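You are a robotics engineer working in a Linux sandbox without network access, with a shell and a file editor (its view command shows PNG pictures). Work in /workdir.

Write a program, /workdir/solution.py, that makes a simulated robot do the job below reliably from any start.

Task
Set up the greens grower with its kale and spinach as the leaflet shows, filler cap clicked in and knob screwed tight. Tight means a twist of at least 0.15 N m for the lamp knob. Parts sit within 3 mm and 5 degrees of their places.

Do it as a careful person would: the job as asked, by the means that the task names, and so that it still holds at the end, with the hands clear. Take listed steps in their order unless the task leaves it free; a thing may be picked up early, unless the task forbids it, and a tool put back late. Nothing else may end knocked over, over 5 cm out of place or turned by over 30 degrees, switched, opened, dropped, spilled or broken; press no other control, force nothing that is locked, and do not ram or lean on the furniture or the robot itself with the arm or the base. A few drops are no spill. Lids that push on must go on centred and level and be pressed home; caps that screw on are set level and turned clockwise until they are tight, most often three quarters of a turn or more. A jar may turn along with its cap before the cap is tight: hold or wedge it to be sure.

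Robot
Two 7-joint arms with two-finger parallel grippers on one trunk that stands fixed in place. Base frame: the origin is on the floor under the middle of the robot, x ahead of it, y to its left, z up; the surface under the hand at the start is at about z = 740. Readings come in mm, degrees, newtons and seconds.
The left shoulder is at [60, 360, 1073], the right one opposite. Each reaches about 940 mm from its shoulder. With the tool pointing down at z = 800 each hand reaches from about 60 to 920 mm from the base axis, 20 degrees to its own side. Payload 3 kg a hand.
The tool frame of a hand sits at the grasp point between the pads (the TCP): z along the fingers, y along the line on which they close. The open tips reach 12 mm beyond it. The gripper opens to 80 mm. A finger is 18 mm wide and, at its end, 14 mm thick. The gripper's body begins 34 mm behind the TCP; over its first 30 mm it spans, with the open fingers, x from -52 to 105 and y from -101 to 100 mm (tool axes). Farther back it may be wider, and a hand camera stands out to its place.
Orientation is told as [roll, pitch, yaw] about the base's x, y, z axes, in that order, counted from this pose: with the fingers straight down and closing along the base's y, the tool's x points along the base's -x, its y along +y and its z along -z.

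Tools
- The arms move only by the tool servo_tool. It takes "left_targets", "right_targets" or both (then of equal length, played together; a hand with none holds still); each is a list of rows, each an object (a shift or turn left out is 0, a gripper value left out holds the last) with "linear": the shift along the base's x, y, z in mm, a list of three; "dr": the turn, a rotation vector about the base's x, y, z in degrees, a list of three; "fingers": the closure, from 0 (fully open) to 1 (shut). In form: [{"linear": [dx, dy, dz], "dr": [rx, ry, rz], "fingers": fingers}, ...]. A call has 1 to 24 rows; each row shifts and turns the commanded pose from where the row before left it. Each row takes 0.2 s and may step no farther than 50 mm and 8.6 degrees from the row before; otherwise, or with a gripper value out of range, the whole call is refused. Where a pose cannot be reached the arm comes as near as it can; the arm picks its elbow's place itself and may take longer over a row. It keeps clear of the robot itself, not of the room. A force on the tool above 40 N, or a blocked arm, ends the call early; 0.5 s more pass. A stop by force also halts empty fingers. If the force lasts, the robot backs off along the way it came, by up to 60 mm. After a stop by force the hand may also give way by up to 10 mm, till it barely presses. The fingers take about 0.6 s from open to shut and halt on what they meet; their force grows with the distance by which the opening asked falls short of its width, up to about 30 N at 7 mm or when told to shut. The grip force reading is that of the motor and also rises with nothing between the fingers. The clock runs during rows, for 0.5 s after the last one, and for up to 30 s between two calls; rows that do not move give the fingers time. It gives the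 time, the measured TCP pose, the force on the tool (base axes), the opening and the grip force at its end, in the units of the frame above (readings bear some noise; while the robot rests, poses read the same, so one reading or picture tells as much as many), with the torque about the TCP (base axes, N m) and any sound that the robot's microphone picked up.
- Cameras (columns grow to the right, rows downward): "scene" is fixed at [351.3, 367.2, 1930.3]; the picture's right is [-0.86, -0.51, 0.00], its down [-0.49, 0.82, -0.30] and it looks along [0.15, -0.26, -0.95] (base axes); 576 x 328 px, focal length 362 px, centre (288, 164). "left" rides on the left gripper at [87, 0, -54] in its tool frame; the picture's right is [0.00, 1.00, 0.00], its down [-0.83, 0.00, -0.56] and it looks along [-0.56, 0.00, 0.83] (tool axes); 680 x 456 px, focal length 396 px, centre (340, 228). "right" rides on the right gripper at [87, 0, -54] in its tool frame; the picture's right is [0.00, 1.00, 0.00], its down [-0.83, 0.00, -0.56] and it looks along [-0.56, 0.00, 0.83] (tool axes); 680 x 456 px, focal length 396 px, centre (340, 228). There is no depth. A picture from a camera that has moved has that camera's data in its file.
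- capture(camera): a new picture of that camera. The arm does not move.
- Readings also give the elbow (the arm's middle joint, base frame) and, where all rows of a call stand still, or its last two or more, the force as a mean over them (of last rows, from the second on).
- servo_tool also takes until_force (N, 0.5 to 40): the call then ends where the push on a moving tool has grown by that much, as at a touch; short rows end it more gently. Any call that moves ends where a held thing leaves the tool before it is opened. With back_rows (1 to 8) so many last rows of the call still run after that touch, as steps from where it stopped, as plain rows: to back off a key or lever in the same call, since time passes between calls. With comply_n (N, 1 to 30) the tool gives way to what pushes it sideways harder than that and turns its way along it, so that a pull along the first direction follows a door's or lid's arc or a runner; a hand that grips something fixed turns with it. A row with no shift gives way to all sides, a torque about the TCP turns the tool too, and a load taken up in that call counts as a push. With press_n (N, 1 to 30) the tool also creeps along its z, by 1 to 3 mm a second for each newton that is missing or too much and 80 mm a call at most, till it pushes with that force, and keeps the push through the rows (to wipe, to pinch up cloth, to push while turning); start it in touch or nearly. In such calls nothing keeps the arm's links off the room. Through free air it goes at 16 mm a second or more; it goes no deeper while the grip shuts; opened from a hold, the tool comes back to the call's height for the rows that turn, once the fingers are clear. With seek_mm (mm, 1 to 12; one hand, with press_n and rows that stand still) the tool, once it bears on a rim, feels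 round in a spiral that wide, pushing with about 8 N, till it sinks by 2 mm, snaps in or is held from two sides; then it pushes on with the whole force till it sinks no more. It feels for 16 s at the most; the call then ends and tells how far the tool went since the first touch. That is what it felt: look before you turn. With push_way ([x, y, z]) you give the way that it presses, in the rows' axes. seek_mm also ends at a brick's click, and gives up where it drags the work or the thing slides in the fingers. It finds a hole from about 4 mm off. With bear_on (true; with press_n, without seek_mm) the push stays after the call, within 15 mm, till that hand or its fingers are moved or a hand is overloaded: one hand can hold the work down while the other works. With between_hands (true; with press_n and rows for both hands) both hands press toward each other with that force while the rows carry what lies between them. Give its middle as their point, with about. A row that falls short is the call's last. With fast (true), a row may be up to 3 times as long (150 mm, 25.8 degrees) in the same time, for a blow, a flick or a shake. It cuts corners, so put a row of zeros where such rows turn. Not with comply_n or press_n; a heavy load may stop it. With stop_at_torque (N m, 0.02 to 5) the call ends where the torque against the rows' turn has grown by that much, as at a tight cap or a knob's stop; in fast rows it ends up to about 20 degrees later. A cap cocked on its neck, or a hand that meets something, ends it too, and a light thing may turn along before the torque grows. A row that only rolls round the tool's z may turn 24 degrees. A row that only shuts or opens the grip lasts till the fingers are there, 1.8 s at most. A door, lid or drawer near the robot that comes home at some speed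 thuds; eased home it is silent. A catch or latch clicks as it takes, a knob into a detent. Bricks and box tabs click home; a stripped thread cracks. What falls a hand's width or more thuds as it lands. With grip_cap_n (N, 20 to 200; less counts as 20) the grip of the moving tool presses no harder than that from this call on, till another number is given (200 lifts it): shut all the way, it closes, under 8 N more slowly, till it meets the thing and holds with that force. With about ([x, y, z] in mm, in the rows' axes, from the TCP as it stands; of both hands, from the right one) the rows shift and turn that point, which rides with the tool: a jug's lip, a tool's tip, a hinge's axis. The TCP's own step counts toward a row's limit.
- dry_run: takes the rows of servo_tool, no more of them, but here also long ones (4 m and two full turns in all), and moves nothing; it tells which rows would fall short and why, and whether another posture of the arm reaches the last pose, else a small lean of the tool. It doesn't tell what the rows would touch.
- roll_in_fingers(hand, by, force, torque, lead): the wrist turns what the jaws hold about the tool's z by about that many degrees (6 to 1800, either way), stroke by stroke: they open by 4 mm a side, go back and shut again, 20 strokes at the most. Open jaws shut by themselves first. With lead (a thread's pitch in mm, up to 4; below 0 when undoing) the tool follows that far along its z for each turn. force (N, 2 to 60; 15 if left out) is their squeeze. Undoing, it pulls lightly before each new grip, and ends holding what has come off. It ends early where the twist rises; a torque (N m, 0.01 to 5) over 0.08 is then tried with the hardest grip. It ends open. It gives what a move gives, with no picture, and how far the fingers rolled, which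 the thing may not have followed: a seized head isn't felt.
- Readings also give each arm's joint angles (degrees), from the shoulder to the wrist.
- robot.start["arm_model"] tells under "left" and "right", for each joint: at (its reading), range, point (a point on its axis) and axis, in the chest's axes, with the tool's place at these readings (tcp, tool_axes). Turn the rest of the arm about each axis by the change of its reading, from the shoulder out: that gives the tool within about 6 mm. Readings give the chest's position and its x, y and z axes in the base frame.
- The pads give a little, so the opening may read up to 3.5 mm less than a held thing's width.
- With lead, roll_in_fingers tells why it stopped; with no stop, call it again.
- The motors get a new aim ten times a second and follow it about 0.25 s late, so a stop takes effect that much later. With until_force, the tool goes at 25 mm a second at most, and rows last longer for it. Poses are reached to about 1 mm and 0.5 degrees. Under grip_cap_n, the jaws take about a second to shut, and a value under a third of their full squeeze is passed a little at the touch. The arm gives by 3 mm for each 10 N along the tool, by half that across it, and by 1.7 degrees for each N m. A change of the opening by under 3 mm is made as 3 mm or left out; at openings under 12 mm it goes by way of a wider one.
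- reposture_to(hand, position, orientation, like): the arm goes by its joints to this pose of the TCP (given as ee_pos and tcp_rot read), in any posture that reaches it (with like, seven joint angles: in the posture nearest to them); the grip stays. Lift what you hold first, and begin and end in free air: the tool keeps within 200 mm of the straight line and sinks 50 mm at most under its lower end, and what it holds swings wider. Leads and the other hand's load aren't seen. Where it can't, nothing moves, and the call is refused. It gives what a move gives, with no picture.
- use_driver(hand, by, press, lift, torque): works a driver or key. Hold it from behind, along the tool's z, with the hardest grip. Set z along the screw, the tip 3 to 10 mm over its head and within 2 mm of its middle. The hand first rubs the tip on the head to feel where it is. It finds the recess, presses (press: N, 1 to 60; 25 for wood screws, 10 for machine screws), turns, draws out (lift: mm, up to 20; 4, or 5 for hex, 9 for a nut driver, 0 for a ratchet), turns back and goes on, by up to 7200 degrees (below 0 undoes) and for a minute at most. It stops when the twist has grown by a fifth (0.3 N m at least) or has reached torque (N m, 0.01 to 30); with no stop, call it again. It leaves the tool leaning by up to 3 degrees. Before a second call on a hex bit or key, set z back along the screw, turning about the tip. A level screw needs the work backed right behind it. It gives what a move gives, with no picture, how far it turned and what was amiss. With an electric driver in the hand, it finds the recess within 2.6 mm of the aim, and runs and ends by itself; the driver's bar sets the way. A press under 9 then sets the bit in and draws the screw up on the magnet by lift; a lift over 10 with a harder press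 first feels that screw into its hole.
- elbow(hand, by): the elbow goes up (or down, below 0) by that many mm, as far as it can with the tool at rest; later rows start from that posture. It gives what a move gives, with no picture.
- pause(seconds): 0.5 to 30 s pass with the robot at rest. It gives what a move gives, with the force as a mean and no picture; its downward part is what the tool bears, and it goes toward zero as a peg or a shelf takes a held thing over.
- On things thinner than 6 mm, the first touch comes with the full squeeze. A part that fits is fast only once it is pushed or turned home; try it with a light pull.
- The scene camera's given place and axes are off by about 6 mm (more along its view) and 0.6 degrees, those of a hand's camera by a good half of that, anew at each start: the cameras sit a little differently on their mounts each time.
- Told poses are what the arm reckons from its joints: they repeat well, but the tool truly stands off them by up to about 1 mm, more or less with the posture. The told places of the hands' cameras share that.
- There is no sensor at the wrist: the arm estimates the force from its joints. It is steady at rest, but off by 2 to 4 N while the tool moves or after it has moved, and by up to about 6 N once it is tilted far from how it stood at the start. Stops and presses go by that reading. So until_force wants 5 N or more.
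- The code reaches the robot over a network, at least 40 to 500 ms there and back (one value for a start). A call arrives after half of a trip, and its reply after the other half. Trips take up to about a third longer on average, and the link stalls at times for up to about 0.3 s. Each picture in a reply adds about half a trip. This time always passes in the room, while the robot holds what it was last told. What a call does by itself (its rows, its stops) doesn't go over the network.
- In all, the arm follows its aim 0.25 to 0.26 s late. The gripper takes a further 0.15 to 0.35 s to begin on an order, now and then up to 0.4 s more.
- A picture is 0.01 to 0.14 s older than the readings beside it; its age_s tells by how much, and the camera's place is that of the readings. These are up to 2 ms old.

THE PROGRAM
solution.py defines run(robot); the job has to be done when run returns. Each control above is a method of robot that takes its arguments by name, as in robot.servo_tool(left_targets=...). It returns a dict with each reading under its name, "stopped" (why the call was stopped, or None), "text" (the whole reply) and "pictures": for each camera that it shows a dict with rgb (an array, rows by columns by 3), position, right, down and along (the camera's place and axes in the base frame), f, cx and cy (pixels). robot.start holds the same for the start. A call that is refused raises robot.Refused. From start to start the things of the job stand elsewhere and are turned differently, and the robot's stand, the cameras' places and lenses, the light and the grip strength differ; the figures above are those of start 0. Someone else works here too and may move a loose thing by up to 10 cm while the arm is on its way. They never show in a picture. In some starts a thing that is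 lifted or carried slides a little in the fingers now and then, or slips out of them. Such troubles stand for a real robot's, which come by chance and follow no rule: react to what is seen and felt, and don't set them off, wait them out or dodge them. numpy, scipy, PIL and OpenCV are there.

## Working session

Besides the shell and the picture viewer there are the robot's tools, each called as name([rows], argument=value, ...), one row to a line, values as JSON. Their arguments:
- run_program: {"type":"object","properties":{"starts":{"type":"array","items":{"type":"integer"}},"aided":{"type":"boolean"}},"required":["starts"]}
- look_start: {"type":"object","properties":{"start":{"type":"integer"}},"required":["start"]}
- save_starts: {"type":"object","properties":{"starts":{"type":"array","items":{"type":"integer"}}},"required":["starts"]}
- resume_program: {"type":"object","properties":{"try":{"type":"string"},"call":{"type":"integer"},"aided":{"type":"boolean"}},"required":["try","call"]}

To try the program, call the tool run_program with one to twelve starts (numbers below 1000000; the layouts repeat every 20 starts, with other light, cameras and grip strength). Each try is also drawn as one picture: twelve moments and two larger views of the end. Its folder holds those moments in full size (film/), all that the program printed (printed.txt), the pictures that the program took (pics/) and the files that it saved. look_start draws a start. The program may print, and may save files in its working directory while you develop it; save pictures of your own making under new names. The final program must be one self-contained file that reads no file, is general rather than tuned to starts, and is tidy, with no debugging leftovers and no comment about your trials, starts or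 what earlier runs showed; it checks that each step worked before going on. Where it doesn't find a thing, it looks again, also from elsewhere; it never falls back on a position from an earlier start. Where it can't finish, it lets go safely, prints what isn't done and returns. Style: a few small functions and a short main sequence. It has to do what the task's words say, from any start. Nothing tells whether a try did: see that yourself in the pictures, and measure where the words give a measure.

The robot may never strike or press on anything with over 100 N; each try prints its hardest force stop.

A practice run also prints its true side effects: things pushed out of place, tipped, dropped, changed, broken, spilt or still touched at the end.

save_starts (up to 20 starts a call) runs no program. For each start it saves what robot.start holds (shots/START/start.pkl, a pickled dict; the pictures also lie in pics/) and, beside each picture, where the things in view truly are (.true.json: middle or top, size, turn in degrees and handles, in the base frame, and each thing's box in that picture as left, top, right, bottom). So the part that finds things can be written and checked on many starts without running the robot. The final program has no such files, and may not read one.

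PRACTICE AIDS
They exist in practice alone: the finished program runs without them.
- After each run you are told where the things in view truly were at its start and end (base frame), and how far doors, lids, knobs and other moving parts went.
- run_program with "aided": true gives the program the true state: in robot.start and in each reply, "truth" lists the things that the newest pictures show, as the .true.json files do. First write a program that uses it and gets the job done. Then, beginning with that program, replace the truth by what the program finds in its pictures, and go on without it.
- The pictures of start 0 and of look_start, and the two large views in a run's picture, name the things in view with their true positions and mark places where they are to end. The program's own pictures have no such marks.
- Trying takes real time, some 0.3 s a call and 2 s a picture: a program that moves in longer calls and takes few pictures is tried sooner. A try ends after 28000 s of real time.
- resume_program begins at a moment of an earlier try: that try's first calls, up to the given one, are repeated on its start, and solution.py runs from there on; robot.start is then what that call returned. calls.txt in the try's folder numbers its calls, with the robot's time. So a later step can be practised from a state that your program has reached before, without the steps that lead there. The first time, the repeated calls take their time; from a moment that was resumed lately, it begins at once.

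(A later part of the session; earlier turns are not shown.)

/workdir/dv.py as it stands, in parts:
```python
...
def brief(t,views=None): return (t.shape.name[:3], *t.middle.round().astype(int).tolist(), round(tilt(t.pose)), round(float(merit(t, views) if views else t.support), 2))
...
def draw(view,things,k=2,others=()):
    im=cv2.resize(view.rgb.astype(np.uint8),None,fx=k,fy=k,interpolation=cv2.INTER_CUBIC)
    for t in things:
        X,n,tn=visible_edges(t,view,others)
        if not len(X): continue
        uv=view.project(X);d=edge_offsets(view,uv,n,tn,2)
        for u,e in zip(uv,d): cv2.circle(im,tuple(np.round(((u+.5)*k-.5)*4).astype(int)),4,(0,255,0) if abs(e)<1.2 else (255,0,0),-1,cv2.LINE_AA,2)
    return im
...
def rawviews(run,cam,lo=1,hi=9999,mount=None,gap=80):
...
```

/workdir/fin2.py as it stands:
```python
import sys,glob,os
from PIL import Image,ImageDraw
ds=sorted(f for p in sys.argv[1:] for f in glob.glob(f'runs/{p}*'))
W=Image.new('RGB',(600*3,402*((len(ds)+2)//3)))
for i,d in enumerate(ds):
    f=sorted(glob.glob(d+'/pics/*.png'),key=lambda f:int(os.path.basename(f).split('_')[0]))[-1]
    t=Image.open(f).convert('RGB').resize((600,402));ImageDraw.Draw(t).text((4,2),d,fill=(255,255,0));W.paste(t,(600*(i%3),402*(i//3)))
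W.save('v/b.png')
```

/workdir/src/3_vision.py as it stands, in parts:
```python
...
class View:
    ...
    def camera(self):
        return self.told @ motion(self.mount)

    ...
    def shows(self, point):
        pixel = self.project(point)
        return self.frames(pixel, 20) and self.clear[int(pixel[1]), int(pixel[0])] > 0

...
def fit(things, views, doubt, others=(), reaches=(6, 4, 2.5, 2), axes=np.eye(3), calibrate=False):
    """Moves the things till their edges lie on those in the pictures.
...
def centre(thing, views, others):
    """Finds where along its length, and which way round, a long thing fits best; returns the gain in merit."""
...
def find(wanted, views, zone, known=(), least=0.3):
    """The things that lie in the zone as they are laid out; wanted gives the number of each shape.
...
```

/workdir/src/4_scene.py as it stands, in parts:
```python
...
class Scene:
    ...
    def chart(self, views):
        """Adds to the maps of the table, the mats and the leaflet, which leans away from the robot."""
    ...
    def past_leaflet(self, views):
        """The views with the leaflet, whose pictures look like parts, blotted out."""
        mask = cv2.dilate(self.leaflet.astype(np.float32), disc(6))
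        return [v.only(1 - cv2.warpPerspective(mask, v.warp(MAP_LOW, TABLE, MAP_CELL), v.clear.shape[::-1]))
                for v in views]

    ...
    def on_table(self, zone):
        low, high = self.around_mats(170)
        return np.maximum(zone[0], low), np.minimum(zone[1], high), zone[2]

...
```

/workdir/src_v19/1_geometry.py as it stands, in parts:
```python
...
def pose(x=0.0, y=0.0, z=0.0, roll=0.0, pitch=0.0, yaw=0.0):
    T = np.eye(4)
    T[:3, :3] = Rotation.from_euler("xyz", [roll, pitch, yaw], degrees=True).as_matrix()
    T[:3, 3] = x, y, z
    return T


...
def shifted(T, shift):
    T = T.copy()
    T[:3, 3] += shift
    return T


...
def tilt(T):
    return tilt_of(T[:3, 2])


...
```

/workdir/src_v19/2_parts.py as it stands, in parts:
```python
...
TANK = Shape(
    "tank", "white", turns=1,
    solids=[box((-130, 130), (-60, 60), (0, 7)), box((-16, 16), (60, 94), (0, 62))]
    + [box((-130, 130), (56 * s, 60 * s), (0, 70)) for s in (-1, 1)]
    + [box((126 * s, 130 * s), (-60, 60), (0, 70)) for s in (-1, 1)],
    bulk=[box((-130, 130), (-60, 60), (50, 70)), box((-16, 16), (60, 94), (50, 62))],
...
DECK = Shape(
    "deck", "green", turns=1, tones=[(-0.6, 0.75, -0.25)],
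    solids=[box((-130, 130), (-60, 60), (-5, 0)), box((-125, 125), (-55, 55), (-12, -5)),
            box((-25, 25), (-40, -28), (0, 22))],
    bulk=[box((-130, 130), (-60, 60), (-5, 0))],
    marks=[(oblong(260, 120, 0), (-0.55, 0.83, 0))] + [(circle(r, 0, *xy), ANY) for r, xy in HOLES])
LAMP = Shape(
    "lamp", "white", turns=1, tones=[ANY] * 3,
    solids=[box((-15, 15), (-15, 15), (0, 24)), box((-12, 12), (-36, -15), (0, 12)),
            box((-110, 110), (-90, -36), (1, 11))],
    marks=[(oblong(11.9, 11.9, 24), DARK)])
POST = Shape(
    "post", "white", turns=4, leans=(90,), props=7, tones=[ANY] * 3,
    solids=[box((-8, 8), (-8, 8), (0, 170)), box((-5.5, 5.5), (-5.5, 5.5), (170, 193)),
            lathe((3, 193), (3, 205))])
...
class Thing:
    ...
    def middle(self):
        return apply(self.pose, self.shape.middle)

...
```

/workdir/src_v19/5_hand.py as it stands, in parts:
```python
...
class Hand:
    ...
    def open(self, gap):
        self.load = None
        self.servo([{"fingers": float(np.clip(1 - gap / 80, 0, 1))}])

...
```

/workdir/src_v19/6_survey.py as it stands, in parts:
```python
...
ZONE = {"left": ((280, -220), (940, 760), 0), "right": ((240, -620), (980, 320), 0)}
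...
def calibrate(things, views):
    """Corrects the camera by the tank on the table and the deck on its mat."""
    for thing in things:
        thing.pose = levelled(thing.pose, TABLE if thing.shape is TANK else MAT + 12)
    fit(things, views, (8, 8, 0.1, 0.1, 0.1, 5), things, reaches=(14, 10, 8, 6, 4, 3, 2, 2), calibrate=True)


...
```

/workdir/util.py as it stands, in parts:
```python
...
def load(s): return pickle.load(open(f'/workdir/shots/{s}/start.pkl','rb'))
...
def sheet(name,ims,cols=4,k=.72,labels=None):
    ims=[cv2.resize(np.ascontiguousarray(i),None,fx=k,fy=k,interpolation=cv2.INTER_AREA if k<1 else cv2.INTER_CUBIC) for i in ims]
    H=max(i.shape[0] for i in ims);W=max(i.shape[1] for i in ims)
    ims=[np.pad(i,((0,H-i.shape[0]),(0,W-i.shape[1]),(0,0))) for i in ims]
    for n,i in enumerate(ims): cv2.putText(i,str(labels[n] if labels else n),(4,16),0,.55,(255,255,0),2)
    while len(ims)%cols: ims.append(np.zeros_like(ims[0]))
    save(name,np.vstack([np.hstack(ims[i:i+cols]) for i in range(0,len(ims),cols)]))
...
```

```bash
cd /workdir && cat src/2_parts.py | sed -n 1,125p && sed -n 1,260p src/3_vision.py
```

```text
BRIGHT, DARK, ANY = np.array([[0.5, 0.5, 0.7], [-0.58, -0.58, -0.58], [0, 0, 0]])


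@dataclass(eq=False)
class Shape:
    """What a kind of part looks like, in its own frame, with z up as it is to stand."""
    name: str
    colour: str
    solids: list
    tones: list = ()                             # how the first solids' outlines stand out in RGB
    marks: list = field(default_factory=list)    # (level loop, tone of its inside)
    turns: int = 0                               # its symmetry about z; 0 if it is round
    leans: tuple = (0,)                          # the tilts at which it is laid out
    props: float = 0                             # how high above its mat it is laid out
    rough: float = 0.4                           # how far it may differ from its solids
    bulk: list = None                            # the bodies that show its colour

    def __post_init__(self):
        self.bulk = self.bulk or self.solids
        self.corners = np.vstack([s.corners for s in self.solids])
        low, high = self.corners.min(0), self.corners.max(0)
        self.middle, self.size = (low + high) / 2, length(high - low)
        self.skin = np.vstack([s.skin(5) for s in self.solids] + [self.solids[0].corners.mean(0)])
        self.probes = np.vstack([0.8 * s.skin(self.size / 15) + 0.2 * s.corners.mean(0) for s in self.bulk])

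    def distance(self, points):
        return np.min([s.distance(points) for s in self.solids], axis=0)


def ring(outer, inner, z):
    """A flat ring as a chain of small bodies."""
    rims = np.stack([circle(r, z + dz, sides=12) for r in (outer + .5, inner) for dz in (-3, 3)], 1)
    return [Solid(np.vstack([a, b])) for a, b in zip(rims, np.roll(rims, 1, 0))]


BASKET_HOLES = [(x, 18) for x in (-90, -30, 30, 90)]
GAUGE_HOLE, FILLER_HOLE = (-80, -33), (80, -33)
HOLES = [(17.1, xy) for xy in BASKET_HOLES] + [(5.4, GAUGE_HOLE), (12.7, FILLER_HOLE)]
PUMP_FRAME, SOCKET = (0, -25), (0, 78)

TANK = Shape(
    "tank", "white", turns=1,
    solids=[box((-130, 130), (-60, 60), (0, 7)), box((-16, 16), (60, 94), (0, 62))]
    + [box((-130, 130), (56 * s, 60 * s), (0, 70)) for s in (-1, 1)]
    + [box((126 * s, 130 * s), (-60, 60), (0, 70)) for s in (-1, 1)],
    bulk=[box((-130, 130), (-60, 60), (50, 70)), box((-16, 16), (60, 94), (50, 62))],
    marks=[(oblong(260, 120, 70), BRIGHT), (oblong(252, 112, 70), -BRIGHT),
           (oblong(16.8, 16.8, 62, *SOCKET), DARK), (oblong(32, 32, 62, *SOCKET), BRIGHT)])
DECK = Shape(
    "deck", "green", turns=1, tones=[(-0.6, 0.75, -0.25)],
    solids=[box((-130, 130), (-60, 60), (-5, 0)), box((-125, 125), (-55, 55), (-12, -5)),
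            box((-25, 25), (-40, -28), (0, 22))],
    bulk=[box((-130, 130), (-60, 60), (-5, 0))],
    marks=[(oblong(260, 120, 0), (-0.55, 0.83, 0))] + [(circle(r, 0, *xy), ANY) for r, xy in HOLES])
LAMP = Shape(
    "lamp", "white", turns=1, tones=[ANY] * 3,
    solids=[box((-15, 15), (-15, 15), (0, 24)), box((-12, 12), (-36, -15), (0, 12)),
            box((-110, 110), (-90, -36), (1, 11))],
    marks=[(oblong(11.9, 11.9, 24), DARK)])
POST = Shape(
    "post", "white", turns=4, leans=(90,), props=7, tones=[ANY] * 3,
    solids=[box((-8, 8), (-8, 8), (0, 170)), box((-5.5, 5.5), (-5.5, 5.5), (170, 193)),
            lathe((3, 193), (3, 205))])
NOZZLE = lathe((4.2, 34), (4.2, 46))
PUMP = Shape(
    "pump", "blue", turns=2, tones=[(-0.8, -0.6, 0.1), DARK], bulk=[box((-22, 22), (-17, 17), (0, 34))],
    marks=[(circle(4.2, 46), ANY)],
    solids=[Solid([(a * x, b * y, z) for a in (-1, 1) for b in (-1, 1) for x, y, z in (
        (21.5, 14.8, 2), (19.7, 16.6, 2), (19.7, 14.8, 0), (21.5, 14.8, 32), (19.7, 16.6, 32), (19.7, 14.8, 34))]),
        NOZZLE])
BASKET = Shape(
    "basket", "dark", leans=(0, 78), tones=[DARK] * 3,
    solids=[lathe((12, 0), (13.1, 2), (16.4, 40)), lathe((21.8, 40), (21.8, 43)), lathe((17.8, 43), (17.8, 52))])
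LEAVES = lathe((9, 54), (13, 60), (11, 65))
PLUG = Shape(
    "plug", "peat", leans=(0, 86), tones=[DARK], bulk=[lathe((9.3, 0), (12.2, 44))],
    solids=[lathe((9.3, 0), (12.6, 50)), LEAVES])
DOME = Shape(
    "dome", "ring", tones=[ANY], solids=[lathe((21.9, 0), (21.9, 29.8), (19, 36.1))],
    bulk=ring(22, 18.85, 3), marks=[(circle(22, 3), BRIGHT), (circle(18.85, 3), -BRIGHT)])
GAUGE = Shape(
    "gauge", "red", leans=(0, 86), tones=[(0.4, -0.7, -0.6), (0.1, -0.3, 0.95)], bulk=[lathe((9, 56), (9, 72))],
    solids=[lathe((8.3, 56), (8.8, 56.5), (8.8, 71.5), (8.3, 72)), lathe((3.5, 0), (5, 3), (5, 56))],
    marks=[(circle(5, z + 0.7 * side), side * BRIGHT) for z in (17.4, 29.4, 41.4) for side in (-1, 1)])
CAP = Shape(
    "filler cap", "yellow", tones=[(0.5, 0.3, -0.8)] * 2,
    solids=[lathe((16.9, 7.3), (16.9, 18.8), (16, 19.7)), lathe((10, 0), (11.8, 7.3))])
KNOB = Shape("knob", "dark", tones=[DARK], solids=[lathe((14.5, 0), (14.5, 19.5))], rough=0.8)
# Small features that tell which way up a part is: their shape, their pose on it, and how obliquely they still show.
TELLTALES = {
    PUMP: (Shape("nozzle", "dark", [NOZZLE], [DARK], PUMP.marks), pose(), 100),
    CAP: (Shape("spigot", "yellow", [lathe((11, -1), (11, 0))], marks=[(circle(11, 0), ANY)]), pose(roll=180), 65),
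    KNOB: (Shape("hole", "dark", [lathe((3.3, -1), (3.3, 0))], marks=[(circle(3.3, 0), DARK)]), pose(roll=180), 65)}


@dataclass(eq=False)
class Thing:
    shape: Shape
    pose: np.ndarray
    support: float = 0.0     # the share of its edges that the pictures bore out
    edges: int = 0           # how many points of its edges were in view
    greenness: float = 0.0   # of a plug's leaves: above zero for spinach, below for kale
    seat: object = None      # where it is fitted

    @property
    def middle(self):
        return apply(self.pose, self.shape.middle)

    @property
    def bottom(self):
        return apply(self.pose, self.shape.corners)[:, 2].min()

    @property
    def top(self):
        return apply(self.pose, self.shape.corners)[:, 2].max()

    @property
    def lying(self):
        return tilt(self.pose) > 45


def bodies_of(things):
    return [(thing.pose, solid) for thing in things for solid in thing.shape.solids]


# ---------------------------------------------------------------- pictures

WOOD = np.array([190.0, 165.0, 130.0])


def fingers(gap):
    """The two fingers in the tool frame."""
    tip = ((9, 0, 12), (9, 14, 12), (10, 0, -8), (10, 16, -8))
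    shank = ((10, 2, -8), (10, 16, -8), (14, 14, -34), (14, 42, -34))
    return [Solid([(a * x, side * (gap / 2 + y), z) for a in (-1, 1) for x, y, z in part])
            for side in (-1, 1) for part in (tip, shank)]


def camera_pose(picture):
    axes = np.array([picture["right"], picture["down"], picture["along"]], float).T
    return motion([*picture["position"], *Rotation.from_matrix(axes).as_rotvec(degrees=True)])


def wood_in(rgb):
    """A list with the table's colour in the picture; it is empty if little of the table shows."""
    r, g, b = some = rgb[::4, ::4].reshape(-1, 3).T
    wood = (r > g) & (g > 1.12 * b) & (r > 100)
    return [np.median(some[:, wood], axis=1)] if wood.mean() > 0.05 else []


class View:
    """A picture of a hand's camera.

    All views of a camera share its correction, mount, and the colours of the table that it saw, woods.
    """

    def __init__(self, picture, mount, woods, tool, gap):
        self.rgb, self.told = picture["rgb"].astype(np.float32), camera_pose(picture)
        self.f, self.centre = picture["f"], np.array([picture["cx"], picture["cy"]]) - 0.5
        self.mount, self.woods, self.colours = mount, woods, {}
        woods += wood_in(self.rgb)
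        self.screens = [(tool, finger) for finger in fingers(gap)]
        self.clear = self.beside(self.screens, 22)

    @property
    def camera(self):
        return self.told @ motion(self.mount)

    def project(self, points):
        local = apply(inv(self.camera), points)
        return local[..., :2] / np.maximum(local[..., 2:], 1) * self.f + self.centre

    def frames(self, pixels, margin=4):
        return ((pixels > margin) & (pixels < np.array(self.rgb.shape[1::-1]) - 1 - margin)).all(-1)

    def shows(self, point):
        pixel = self.project(point)
        return self.frames(pixel, 20) and self.clear[int(pixel[1]), int(pixel[0])] > 0

    def sample(self, image, pixels, kind=cv2.INTER_LINEAR):
        pixels = pixels.astype(np.float32)
        return cv2.remap(image, pixels[..., 0], pixels[..., 1], kind, borderMode=cv2.BORDER_REPLICATE)

    def beside(self, bodies, margin):
        """1 where the picture shows none of the posed bodies."""
        covered = np.zeros(self.rgb.shape[:2], np.uint8)
        for T, body in bodies:
            outline = self.project(apply(T, body.corners)).astype(np.int32)
            cv2.fillConvexPoly(covered, cv2.convexHull(outline), 1)
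        return 1 - cv2.dilate(covered, np.ones((2 * margin + 1,) * 2, np.uint8)).astype(np.float32)

    def warp(self, low, z, cell):
        """The homography from a map of the level z, which begins at low, to the picture."""
        lens = np.array([[self.f, 0, self.centre[0]], [0, self.f, self.centre[1]], [0, 0, 1]])
        return lens @ inv(self.camera)[:3] @ np.array([[0, cell, low[0]], [cell, 0, low[1]], [0, 0, z], [0, 0, 1]])

    def only(self, mask):
        """The view with all else blotted out."""
        view = copy.copy(self)
        view.clear = self.clear * mask
        return view

    def colour(self, name):
        """How much each pixel has that colour, from 0 to 1."""
        if not self.colours:
            for key, shares in classify(self.rgb, np.median(self.woods or [WOOD], axis=0)).items():
                self.colours[key] = np.round(255 * shares).astype(np.uint8)
        return self.colours[name] / np.float32(255)


def ramp(value, zero, one):
    return np.clip((value - zero) / (one - zero), 0, 1)


def classify(rgb, usual_wood):
    """Maps of the parts' colours, with the wooden table as the reference for light and cast."""
    gain = WOOD / usual_wood * usual_wood[1] / (wood_in(rgb) or [usual_wood])[0][1]
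    r, g, b = cv2.split(np.log(cv2.GaussianBlur(rgb, (0, 0), 0.7) * gain.astype(np.float32) + 8))
    warm, cool, light = r - g, b - g, np.maximum(np.maximum(r, g), b) - np.log(198.0).item()
    disc = cv2.getStructuringElement(cv2.MORPH_ELLIPSE, (9, 9))
    peat = ramp(warm + cool, -0.04, 0.03) * ramp(warm, 0.02, 0.09) * ramp(cool, 0.16, 0.08) * ramp(light, -0.25, -0.42)
    blue = np.maximum(ramp(b - r + np.clip(light + 0.3, 0, 0.25), 0.6, 0.8),
                      ramp(warm + cool, 0.03, 0.08) * ramp(cool, 0.05, 0.1) * ramp(warm, 0.12, 0.05))
    return {
        "white": ramp(b - r, -0.26, -0.16) * ramp(b - r, 0.3, 0.18) * ramp(abs(warm + cool), 0.3, 0.2)
        * ramp(light, -0.9, -0.7),
        "wood": ramp(b - r, -0.2, -0.28) * ramp(cool, -0.5, -0.4) * ramp(abs(warm - 0.15), 0.15, 0.1)
        * ramp(light, -0.5, -0.35),
        "mat": ramp(b - r, 0.15, 0.25) * (1 - blue),
        "green": ramp(warm, -0.05, -0.15) * ramp(cool, -0.05, -0.15),
        "leaf": ramp(warm, -0.05, -0.15) * ramp(cool, -0.28, -0.42),
        "purple": ramp(warm, 0.15, 0.3) * ramp(cool, 0.05, 0.2),
        "blue": blue,
        "yellow": ramp(cool, -0.55, -0.8) * ramp(warm, -0.1, 0.0),
        "red": ramp(warm, 0.6, 0.85) * ramp(b - r, -0.45, -0.65),
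        "soil": ramp(warm, 0.08, 0.18) * ramp(light, -2.1, -1.8),
        "peat": peat,
        "dark": ramp(light, -0.52, -0.75) * ramp(b - r, 0.27, 0.14) * (1 - peat),
        "ring": ramp(cv2.morphologyEx(b, cv2.MORPH_TOPHAT, disc), 0.04, 0.14) * ramp(light, -0.7, -0.4)
        * ramp(b - r, -0.3, -0.2),
    }


# ---------------------------------------------------------------- measuring a part by its edges

def spread(loop, view):
    """Points along a closed loop, a few pixels apart, and their outward normals in the picture."""
    pixels = view.project(loop)
    sides = np.roll(pixels, -1, 0) - pixels
    ends = np.cumsum(length(sides))
    count = int(np.clip(ends[-1] / 3, 8, 120))
    at = (np.arange(count) + 0.5) * ends[-1] / count
    side = np.searchsorted(ends, at)
    left = ((ends[side] - at) / length(sides[side]))[:, None]
    sense = np.sign(cv2.contourArea(pixels.astype(np.float32), True))
    normals = sides[side, ::-1] * [sense, -sense] / length(sides[side])[:, None]
    return loop[side] * left + np.roll(loop, -1, 0)[side] * (1 - left), normals


def visible_edges(thing, view, others):
    """The thing's edges that nothing hides: points, normals in the picture and tones."""
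    shape, eye = thing.shape, view.camera[:3, 3]
    own_eye, own = apply(inv(thing.pose), eye), inv(thing.pose)
    loops = [(apply(thing.pose, loop), tone, None) for loop, tone in shape.marks
             if (abs(own_eye[2]) > length(own_eye) / 5 if shape is DOME else own_eye[2] > loop[0, 2])]
    for solid, tone in zip(shape.solids, shape.tones):
        corners = apply(thing.pose, solid.corners)
        hull = cv2.convexHull(view.project(corners).astype(np.float32), returnPoints=False)
        loops.append((corners[hull[:, 0]], tone, solid))
    found = [np.zeros((0, 8))]
    for loop, tone, source in loops:
        points, normals = spread(loop, view)
        keep = view.frames(view.project(points))
        for solid in shape.solids if shape is not DOME else ():
            if solid is not source:
                grow, beyond = (-0.3, 1.0) if source is None else (0.7, np.inf)
                keep &= ~solid.cuts(own_eye, apply(own, points), grow, beyond)
        found.append(np.c_[points, normals, np.tile(tone, (len(points), 1))][keep])
    found = np.vstack(found)
    found = found[in_sight(found[:, :3], thing, view, others)]
    return found[:, :3], found[:, 3:5], found[:, 5:]


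def hidden(points, eye, bodies, grow=0.5):
    """Which of the points the posed bodies hide from the eye."""
    points = np.atleast_2d(points)
    cuts = [body.cuts(apply(inv(T), eye), apply(inv(T), points), grow) for T, body in bodies]
    return np.any([np.zeros(len(points))] + cuts, axis=0)


def in_sight(points, thing, view, others):
    """Which points of the thing neither the hands nor the other things hide."""
    eye = view.camera[:3, 3]
    way = (thing.middle - eye) / length(thing.middle - eye)
    in_line = [o for o in others if o is not thing and o.shape is not DOME
               and length(np.cross(o.middle - eye, way)) < (thing.shape.size + o.shape.size) / 2]
    return ~(hidden(points, eye, view.screens, 2.5) | hidden(points, eye, bodies_of(in_line)))


def edge_offsets(view, pixels, normals, tones, reach):
    """How many pixels farther out each edge really lies; NaN where there is none."""
    steps = np.arange(-reach - 1.5, reach + 1.6, 0.5)
    line = pixels[:, None] + normals[:, None] * steps[:, None]
    across = (normals[:, ::-1] * [1, -1])[:, None]
    profile = sum(view.sample(view.rgb, line + k * across, cv2.INTER_CUBIC) for k in (-1, 0, 1)) / 3
    change = profile[:, :-2] - profile[:, 2:]
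    fall = np.where(tones.any(1)[:, None], (change * tones[:, None]).sum(-1), length(change) / 2)
    before, here, after, steps = fall[:, :-2], fall[:, 1:-1], fall[:, 2:], steps[2:-2]
    merit = np.where((here >= before) & (here > after) & (here > 6), here, 0) * np.exp(-(steps / reach) ** 2)
    best = np.arange(len(merit)), merit.argmax(1)
    bend = np.minimum(before[best] - 2 * here[best] + after[best], -1e-6)
    return np.where(merit[best] > 0, steps[best[1]] + (before[best] - after[best]) / bend / 4, np.nan)


def edge_equations(thing, view, others, reach):
    """The edges' offsets and how they change with a motion of the thing and of the camera."""
    points, normals, tones = visible_edges(thing, view, others)
    if not len(points):
        return np.zeros(0), np.zeros((0, 6)), np.zeros((0, 6))
    offsets = edge_offsets(view, view.project(points), normals, tones, reach)
    camera = view.camera
    local = apply(inv(camera), points)
    slope = np.c_[normals, -(normals * local[:, :2]).sum(1) / local[:, 2]] * view.f / local[:, 2:]
    world = slope @ camera[:3, :3].T
    return (offsets, np.c_[world, np.radians(np.cross(points - thing.middle, world))],
            -np.c_[slope, np.radians(np.cross(local, slope))])


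def robust_step(offsets, slopes, weights, drift, doubt, scale):
    """The least-squares step that heeds the prior and passes over stray edges."""
    good = ~np.isnan(offsets)
    offsets, slopes, step = offsets[good], slopes[good], np.zeros(len(doubt))
    for _ in range(5):
        weighted = slopes.T * weights[good] / (1 + ((offsets - slopes @ step) / scale) ** 2)
        step = np.linalg.solve(weighted @ slopes + np.diag(doubt ** -2), weighted @ offsets - drift / doubt ** 2)
    return step


def support(matched, slopes):
    """The share of the edges that were matched; less if those across one of the thing's axes were not."""
    share = matched.sum() / max(len(matched), 15)
    across = (slopes / length(slopes)[:, None]) ** 2
    return min(share, 0.25 + ((matched @ across + 2 * share) / (across.sum(0) + 2)).min())


def fit(things, views, doubt, others=(), reaches=(6, 4, 2.5, 2), axes=np.eye(3), calibrate=False):
    """Moves the things till their edges lie on those in the pictures.

    doubt is how far each may be off along and about the given axes. With calibrate, the
    camera's mount is corrected as well.
    """
    count = len(things)
    doubt = np.r_[np.tile(np.array(doubt, float), count), ([5] * 3 + [0.5] * 3) * calibrate]
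    drift = np.r_[np.zeros(6 * count), views[0].mount if calibrate else []]
    frame = np.kron(np.eye(2), axes)
    for reach in reaches:
        offsets, slopes, owner = [], [], []
        for (i, thing), view in itertools.product(enumerate(things), views):
            off, by_thing, by_camera = edge_equations(thing, view, others, reach)
            rows = np.zeros((len(off), 6 * count + 6))
            rows[:, 6 * i:6 * i + 6], rows[:, -6:] = by_thing @ frame, by_camera
            offsets.append(off), slopes.append(rows[:, :len(doubt)]), owner.append(np.full(len(off), i))
        weights = np.concatenate([np.full(len(off), 12 / (len(off) + 20)) for off in offsets])
        offsets, slopes, owner = np.concatenate(offsets), np.vstack(slopes), np.concatenate(owner)
        step = robust_step(offsets, slopes, weights, drift, doubt, reach / 3)
        drift += step
        for i, thing in enumerate(things):
            middle, mine = thing.middle, owner == i
            by_shift = slopes[mine, 6 * i:6 * i + 3] @ axes.T @ thing.pose[:3, :3]
            allowed = np.maximum(1.2, thing.shape.rough * length(by_shift))
            thing.pose = shifted(motion(frame @ step[6 * i:6 * i + 6]) @ shifted(thing.pose, -middle), middle)
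            thing.edges = mine.sum()
            thing.support = support(abs(offsets - slopes @ step)[mine] < allowed, by_shift)
        if calibrate:
            views[0].mount += step[-6:]


# ---------------------------------------------------------------- finding parts on the table

CELL = 3.0
LEVELS = TABLE + np.arange(3, 90, 6)
FALLEN_LEANS = (0, 25, 50, 78, 90, 115, 145, 180)
```

```bash
cd /workdir && cmp solution.py runs/054_start160/solution.py && cmp solution.py runs/053_start155/solution.py && echo same && python3 fin2.py 054_start
```

```text
same
```

View /workdir/v/b.png

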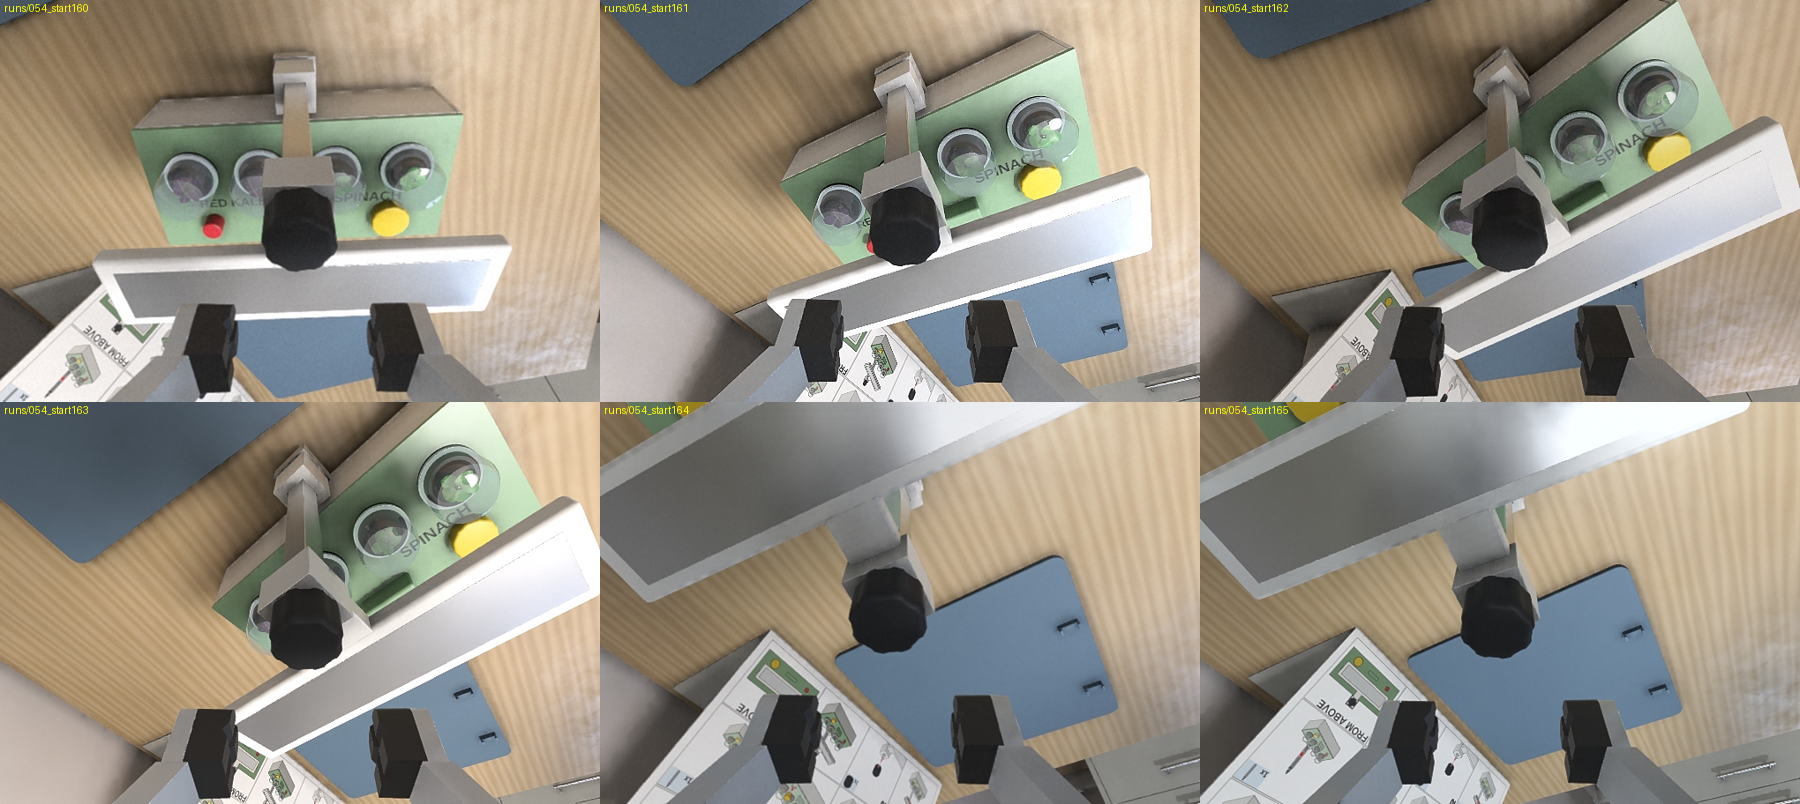

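```bash
cd /workdir && ls runs/054_start164/film && cat > t2.py <<'E'
from PIL import Image,ImageDraw
import glob
ds=['053_start155','053_start156','053_start157','053_start159','053_start169','054_start164','054_start165','054_start163']
W=Image.new('RGB',(1800,4*400))
for i,d in enumerate(ds):
    import os
    fs=sorted(glob.glob(f'runs/{d}/pics/*.png'),key=lambda f:int(os.path.basename(f).split('_')[0]))
    L=[f for f in fs if 'left' in f]
    # the last two views of the grower before the lamp is picked
    print(d,[os.path.basename(f) for f in fs[-14:]])
E
python3 t2.py
cat > r4.py <<'E'
from dv import *
run='053_start159'
L=rawviews(run,'left',1,22)
for _ in range(2):
    found=find({TANK:1,DECK:1},L[:5],ZONE['left']);calibrate(found,L[:5])
tank,deck=sorted(found,key=lambda t:t.shape is DECK);centre(tank,L,[deck]);calibrate(found,L);print(L[0].mount.round(2),tank.pose[:3,3].round(1),tank.support)
sc=Scene();sc.grower=[tank];sc.loose=[deck];sc.chart(L)
f=find({POST:1,LAMP:1},sc.past_leaflet(L),sc.on_table(ZONE['left']),sc.things,.62)
print([brief(t,L) for t in f])
post=[t for t in f if t.shape is POST][0];lamp=[t for t in f if t.shape is LAMP][0]
print(post.pose.round(2))
ims=[draw(v,[post],2) for v in L if v.shows(post.middle)]
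sheet('a',ims[:4],2,.66)
pickle.dump((L[0].mount,post.pose,lamp.pose,tank.pose),open('v/r4.pkl','wb'))
E
python3 r4.py
```

```text
00_0s.png
01_43s.png
02_99s.png
03_140s.png
04_174s.png
05_216s.png
06_284s.png
07_352s.png
08_437s.png
09_539s.png
10_706s.png
11_927s.png
053_start155 ['486_right.png', '488_right.png', '498_left.png', '500_left.png', '502_left.png', '504_left.png', '508_left.png', '515_left.png', '517_left.png', '522_left.png', '529_right.png', '536_right.png', '538_right.png', '548_right.png']
053_start156 ['499_right.png', '501_right.png', '510_left.png', '512_left.png', '514_left.png', '516_left.png', '520_left.png', '528_left.png', '530_left.png', '535_left.png', '541_right.png', '548_right.png', '550_right.png', '560_right.png']
053_start157 ['551_left.png', '569_right.png', '578_left.png', '580_left.png', '582_left.png', '584_left.png', '588_left.png', '595_left.png', '597_left.png', '603_left.png', '609_right.png', '616_right.png', '618_right.png', '628_right.png']
053_start159 ['715_right.png', '717_right.png', '726_left.png', '728_left.png', '730_left.png', '732_left.png', '736_left.png', '743_left.png', '745_left.png', '750_left.png', '757_right.png', '764_right.png', '766_right.png', '776_right.png']
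053_start169 ['413_right.png', '415_right.png', '424_left.png', '427_left.png', '429_left.png', '431_left.png', '435_left.png', '442_left.png', '444_left.png', '450_left.png', '456_right.png', '463_right.png', '465_right.png', '475_right.png']
054_start164 ['483_right.png', '485_right.png', '494_left.png', '496_left.png', '498_left.png', '501_left.png', '505_left.png', '512_left.png', '514_left.png', '519_left.png', '525_right.png', '533_right.png', '535_right.png', '545_right.png']
054_start165 ['436_left.png', '448_right.png', '458_left.png', '460_left.png', '462_left.png', '464_left.png', '469_left.png', '476_left.png', '478_left.png', '483_left.png', '489_right.png', '497_right.png', '499_right.png', '509_right.png']
054_start163 ['596_right.png', '598_right.png', '607_left.png', '610_left.png', '612_left.png', '614_left.png', '618_left.png', '625_left.png', '627_left.png', '632_left.png', '638_right.png', '645_right.png', '647_right.png', '658_right.png']
[ 2.    0.51  4.19 -0.03 -0.07  0.45] [601.4   9.1 740. ] 0.9816711590296496
[('lam', 586, 309, 760, 0, 0.89), ('pos', 503, 318, 763, 90, 0.83)]
[[ 0.0000e+00  1.0000e+00 -8.0000e-02  5.1179e+02]
 [-0.0000e+00 -8.0000e-02 -1.0000e+00  4.2029e+02]
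 [-1.0000e+00  0.0000e+00  0.0000e+00  7.6290e+02]
 [ 0.0000e+00  0.0000e+00  0.0000e+00  1.0000e+00]]
```

View /workdir/v/a.png

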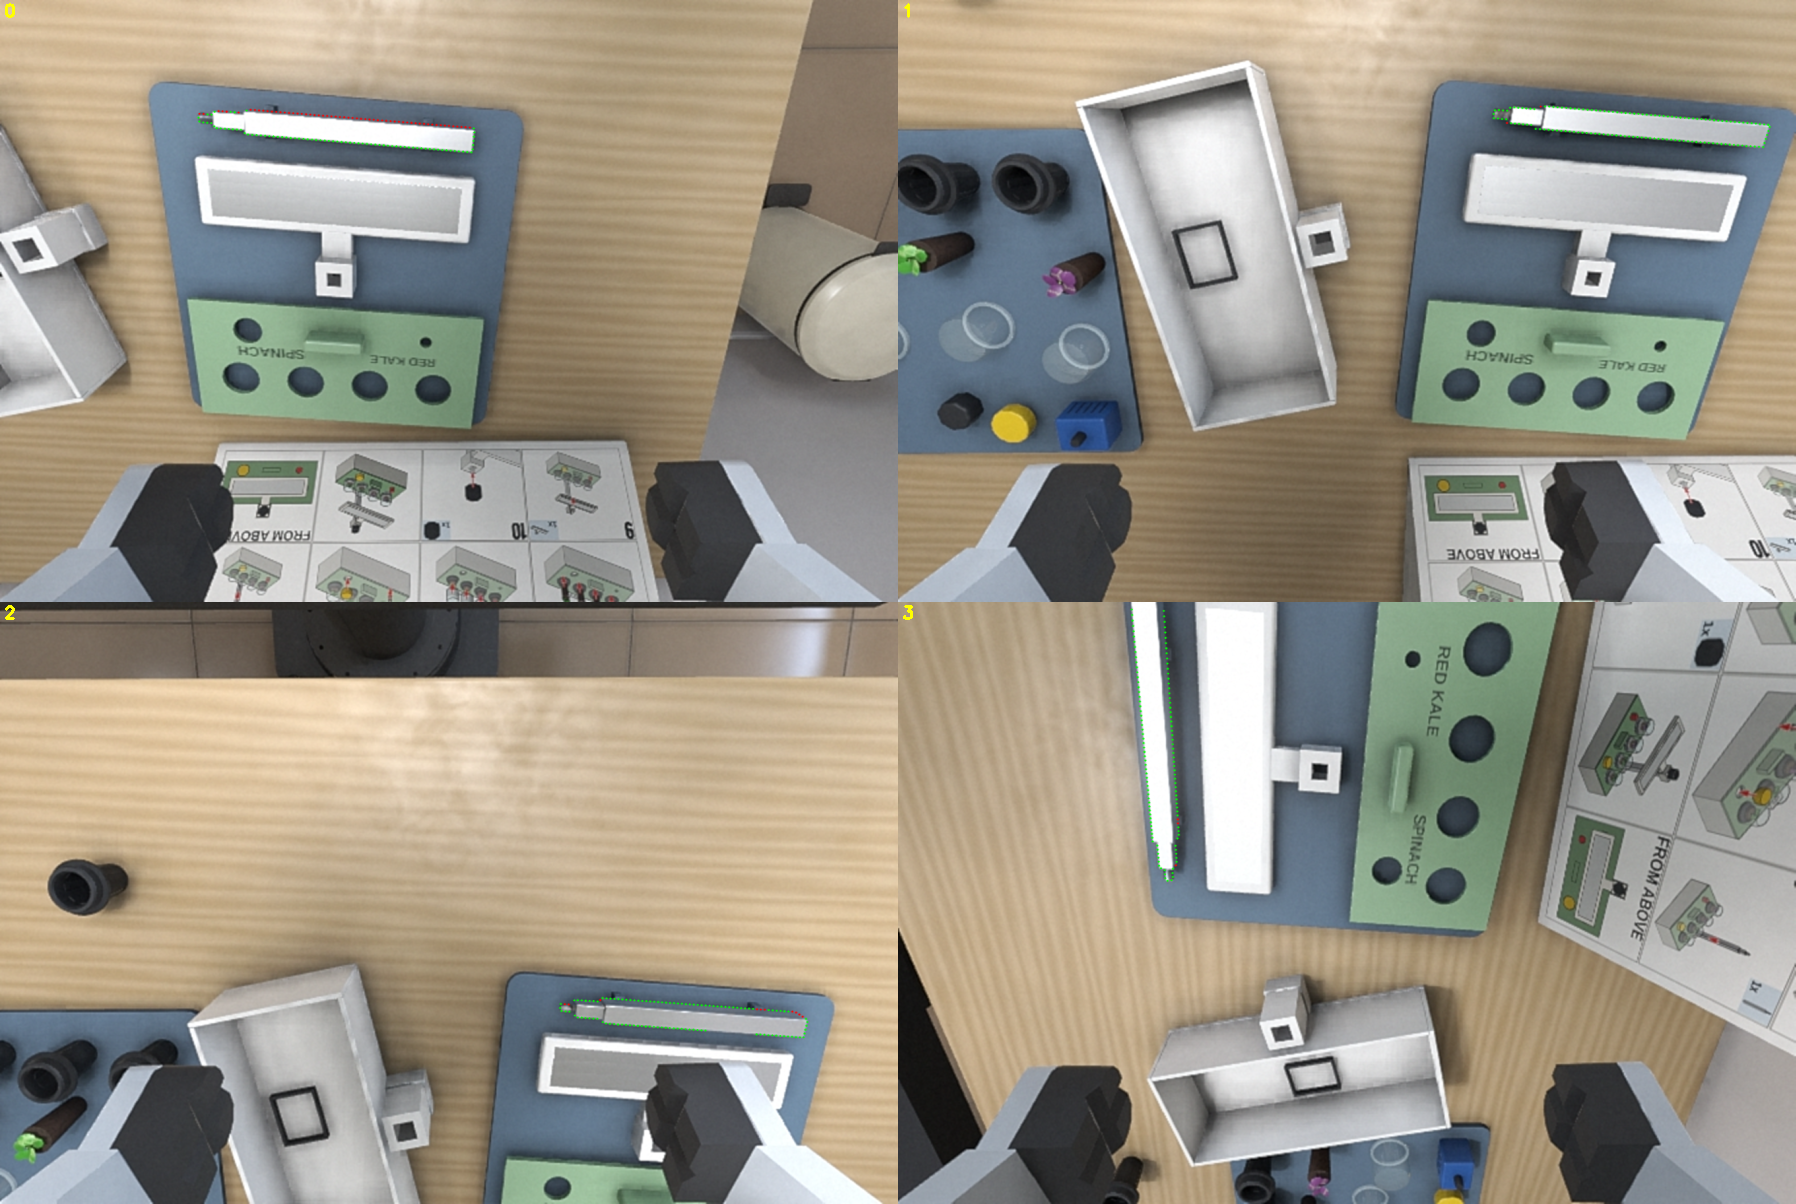

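```bash
cd /workdir && cat > r5.py <<'E'
from dv import *
np.set_printoptions(suppress=True)
run='053_start159'
mount,pp,lp,tp=pickle.load(open('v/r4.pkl','rb'))
lamp=Thing(LAMP,lp)
L=rawviews(run,'left',386,704,mount.copy(),26)
by={v.n:v for v in L}
post=Thing(POST,pp)
fit([post],[by[392]],(4,4,.6,2,2,4),[lamp],reaches=(12,8,5,3,2));print(392,post.middle.round(1),post.support)
ims=[draw(by[392],[post],1.3)]
sc=Scene();tank=Thing(TANK,tp);sc.grower=[tank];sc.loose=[lamp]
for lo,hi,n in((441,453,458),(505,517,522),(570,582,586),(633,645,649),(688,700,704)):
    V=[v for v in L if lo<=v.n<=hi]
    best=None
    for d in range(-60,21,8):
        t=Thing(POST,shifted(pp,pp[:3,2]*-d));fit([t],V,(4,4,2,2,2,4),[lamp],reaches=(12,8,5,3,2))
        if not best or t.support>best.support: best=t
    print(lo,best.middle.round(1),round(tilt(best.pose)),round(best.support,2))
    fit([best],[by[n]],(4,4,.6,2,2,4),[lamp],reaches=(12,8,5,3,2));print('  ',n,best.middle.round(1),round(best.support,2), by[n].camera[:3,3].round(1))
    ims.append(draw(by[n],[best],1.3))
sheet('a',ims,3,.66)
R=rawviews(run,'right',1,44)
print([v.n for v in R])
E
python3 r5.py; sed -n 1,140p src/5_hand.py; sed -n 345,400p runs/053_start159/calls.txt | tr '\n' ';'
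```

```text
392 [503.6 318.6 763. ] 0.9565217391304348
441 [501.8 301.5 763. ] 90 0.88
   458 [502.  301.  762.9] 0.98 [505.7 333.4 923.6]
505 [499.6 288.9 763.3] 91 0.84
   522 [500.4 288.9 763.3] 0.97 [509.6 375.9 883.2]
570 [499.6 285.  762.8] 90 0.85
   586 [499.6 285.4 762.7] 0.99 [491.4 210.1 883.1]
633 [498.4 281.  763. ] 90 0.86
   649 [498.3 280.4 762.9] 0.96 [505.4 332.4 924.4]
688 [499.1 277.7 763.3] 87 0.89
   704 [499.2 276.7 763.2] 0.94 [506.7 347.5 910.4]
[26, 29, 31, 34, 36, 39, 41, 44]


# ---------------------------------------------------------------- the arms

HAND_BODY = [
    Solid([(a * x, b * 102, z) for a in (-1, 1) for b in (-1, 1) for x, z in ((24, -32), (33, -48), (33, -105))]),
    box((-54, -30), (-18, 18), (-80, -36)), box((72, 107), (-17, 17), (-77, -34)),
    box((30, 80), (-9, 9), (-92, -53)), lathe((50, -105), (90, -120), (90, -160), (60, -260))]
HAND_SKIN = np.vstack([solid.skin(step) for solid, step in zip(HAND_BODY, (10, 10, 8, 10, 18))])
LENS, SIGHT = np.array([[87, 0, -54], [-0.56, 0, 0.83]])


def outline(load):
    """Points of the hand and its load, in the tool frame."""
    return np.vstack([HAND_SKIN, [0, 0, 30]] + ([apply(load.pose, load.shape.corners)] if load else []))


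def spins(axes, degrees):
    """Rotation matrices about one axis, for many angles."""
    return Rotation.from_rotvec(np.outer(degrees, axes), degrees=True).as_matrix()


class Hand:
    def __init__(self, robot, side, scene):
        self.robot, self.side, self.scene, self.reply = robot, side, scene, robot.start
        self.sign = 1 if side == "left" else -1
        self.model = {k: np.array(v, float) for k, v in robot.start["arm_model"][side].items()}
        self.chest = np.array(robot.start["chest position"], float)
        self.shoulder = self.chest + self.model["point"][0]
        self.mount, self.woods = np.zeros(6), []
        self.rigs = []           # the camera's pose in the tool frame, as told at each picture
        self.pose = self.aim = self.read_pose()
        self.other = None        # the other hand
        self.load = None         # the thing in the fingers, posed in the tool frame
        self.width = 0           # of what the fingers are to hold
        self.source = None       # where the load was taken from
        self.heard = ""
        self.shunned = []        # tool poses that failed, each with a cost for trying its like again

    def reading(self, name):
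        return np.array(self.reply[f"{self.side}_{name}"], float)

    def read_pose(self):
        return pose(*self.reading("ee_pos"), *self.reading("tcp_rot")) @ DOWN

    @property
    def gap(self):
        return float(self.reading("finger_gap"))

    def call(self, control, **arguments):
        """Uses one of the robot's controls; returns why it stopped, if it did."""
        try:
            self.reply = control(**arguments)
        except self.robot.Refused as refusal:
            raise Refusal(f"the robot refused: {refusal}") from None
        self.pose = self.read_pose()
        self.heard += self.reply["text"].partition("heard")[2]
        if self.load and (self.gap < self.width - 5 or "left the tool" in str(self.reply["stopped"])):
            name, self.load, self.aim = self.load.shape.name, None, self.pose
            raise Mishap(f"the {name} slipped out")
        return self.reply["stopped"]

    def forward(self, joints):
        """The tool's places, axes and Jacobians for many sets of joint angles."""
        m = self.model
        R, t = np.tile(np.eye(3), (len(joints), 1, 1)), np.tile(self.chest, (len(joints), 1))
        points, axes = [], []
        for axis, point, angles in zip(m["axis"], m["point"], (joints - m["at"]).T):
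            points.append(R @ point + t), axes.append(R @ axis)
            R = R @ spins(axis, angles)
            t = points[-1] - R @ point
        tip, points, axes = R @ m["tcp"] + t, np.stack(points, 1), np.stack(axes, 1)
        jacobian = np.concatenate([np.cross(axes, tip[:, None] - points) / 300, axes], 2)
        return tip, R @ m["tool_axes"].T, jacobian.transpose(0, 2, 1)

    def misgivings(self, poses):
        """The cost of each tool pose for being like one that failed; inf if the wrist would be too near the body."""
        wrists = poses[:, :3, 3] - 250 * poses[:, :3, 2]
        fine = (length(wrists - self.shoulder * [1, -1, 1]) > 230) & (length(wrists[:, :2]) > 200)
        cost = np.where(fine, 0, np.inf)
        for T, penalty in self.shunned:
            cost[(abs(poses - T)[:, :3, :3].max((1, 2)) < 0.25) & (length((poses - T)[:, :2, 3]) < 45)] += penalty
        return cost

    def shun(self, tool):
        """Marks a pose that failed as costly, and the second time as out of the question."""
        self.shunned.append((tool, np.inf if self.misgivings(tool[None])[0] else 100))

    def postures(self, poses):
        """Elbow-up joint angles for each pose, and how awkward they are (inf if out of reach)."""
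        goals = np.repeat(np.array(poses), 3, axis=0)
        low, high = self.model["range"].T + [[8], [-8]]
        joints = np.tile([0.0, 15, 0, 120, 0, 60, 0], (len(goals), 1))
        joints[:, 0] = -self.sign * heading((goals[:, :3, 3] - self.shoulder).T)
        joints[:, 6] = np.tile([-150, -45, 60], len(poses))
        for _ in range(40):
            tip, R, J = self.forward(joints)
            error = np.c_[(goals[:, :3, 3] - tip) / 300,
                          Rotation.from_matrix(goals[:, :3, :3] @ R.transpose(0, 2, 1)).as_rotvec()]
            relax = (-np.radians(joints) * [0, 0, 0.4, 0, 0.05, 0, 0])[..., None]
            Jt = J.transpose(0, 2, 1)
            step = relax + Jt @ np.linalg.solve(J @ Jt + 1e-4 * np.eye(6), error[..., None] - J @ relax)
            step = np.degrees(step[..., 0])
            joints = np.clip(joints + step / np.maximum(1, abs(step).max(1, keepdims=True) / 25), low, high)
        cramped = np.maximum(0, 25 - np.minimum(joints - low, high - joints)).sum(1)
        cost = abs(joints) @ [0, 0, 1, 0, 0.2, 0, 0.1] + 2 * cramped + self.misgivings(goals)
        cost = np.where(length(error) < 3e-3, cost, np.inf).reshape(-1, 3)
        return joints.reshape(-1, 3, 7)[np.arange(len(cost)), cost.argmin(1)], cost.min(1)

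    def cruising_height(self, tool, load=None):
        """The height at which the hand and its load pass over all the parts."""
        return self.scene.top + 60 - (outline(load) @ tool[2, :3]).min()

    def costs(self, poses, gap, skylines, load=None):
        """How ill each tool pose suits: inf if it is out of reach, the fingers touch or the body nearly does."""
        skin = np.vstack([HAND_SKIN] + [finger.skin(4) for finger in fingers(gap)])
        points = np.array([apply(T, skin) for T in poses])
        under = cells(points)
        tight = np.array([points[..., 2] < top[under] for top in skylines])
        blocked = tight[0].any(1) | tight[2, :, :len(HAND_SKIN)].any(1)
        cost, free = np.where(blocked, np.inf, CROWDING @ tight[1:].any(2)), np.flatnonzero(~blocked)
        if len(free):
            low = [poses[i] for i in free]
            high = [shifted(T, UP * max(60, self.cruising_height(T, load) - T[2, 3])) for T in low]
            cost[free] += self.postures(low + high)[1].reshape(2, -1).max(0)
        return cost

    def headroom(self, joints):
        """By how much the hand and its load clear all the parts on the way to these joint angles."""
        tip, R, _ = self.forward(np.linspace(self.reading("joint angles"), joints, 12))
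        return (tip[:, 2] + outline(self.load) @ R[:, 2].T).min() - self.scene.top

    def reposture(self, goal):
        """Goes to the goal by the joints, or to above it if the way would sag too low."""
        joints, cost = self.postures([goal])
        rise = 45 - self.headroom(joints[0])
        if rise > 10 and cost[0] < np.inf:
            note("sag", round(rise))
            self.lift(rise)
            goal = shifted(goal, UP * rise)
345 517.6 s servo_tool;346 520.5 s reposture_to;347 523.2 s reposture_to;348 524.8 s servo_tool;349 524.9 s capture;350 527.8 s reposture_to;351 527.9 s capture;352 530.9 s reposture_to;353 532.5 s servo_tool;354 533.7 s servo_tool;355 533.8 s capture;356 534.7 s servo_tool;357 536.5 s servo_tool;358 537.9 s servo_tool;359 539.1 s servo_tool;360 540.5 s servo_tool;361 541.4 s servo_tool;362 545.8 s reposture_to;363 547.0 s servo_tool;364 549.3 s reposture_to;365 550.5 s servo_tool;366 550.6 s capture;367 555.3 s reposture_to;368 555.4 s capture;369 558.9 s reposture_to;370 560.5 s servo_tool;371 564.1 s servo_tool;372 565.9 s servo_tool;373 566.8 s servo_tool;374 569.0 s reposture_to;375 569.1 s capture;376 571.4 s reposture_to;377 572.8 s servo_tool;378 576.4 s servo_tool;379 578.2 s servo_tool;380 579.0 s servo_tool;381 581.1 s reposture_to;382 581.4 s capture;383 585.5 s reposture_to;384 585.6 s capture;385 588.5 s reposture_to;386 590.3 s servo_tool;387 593.9 s servo_tool;388 595.7 s servo_tool;389 598.3 s servo_tool;390 599.1 s servo_tool;391 603.5 s reposture_to;392 605.7 s servo_tool;393 608.0 s servo_tool;394 609.2 s servo_tool;395 610.4 s servo_tool;396 612.3 s servo_tool;397 614.5 s reposture_to;398 615.9 s servo_tool;399 616.0 s capture;400 618.9 s reposture_to;
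```

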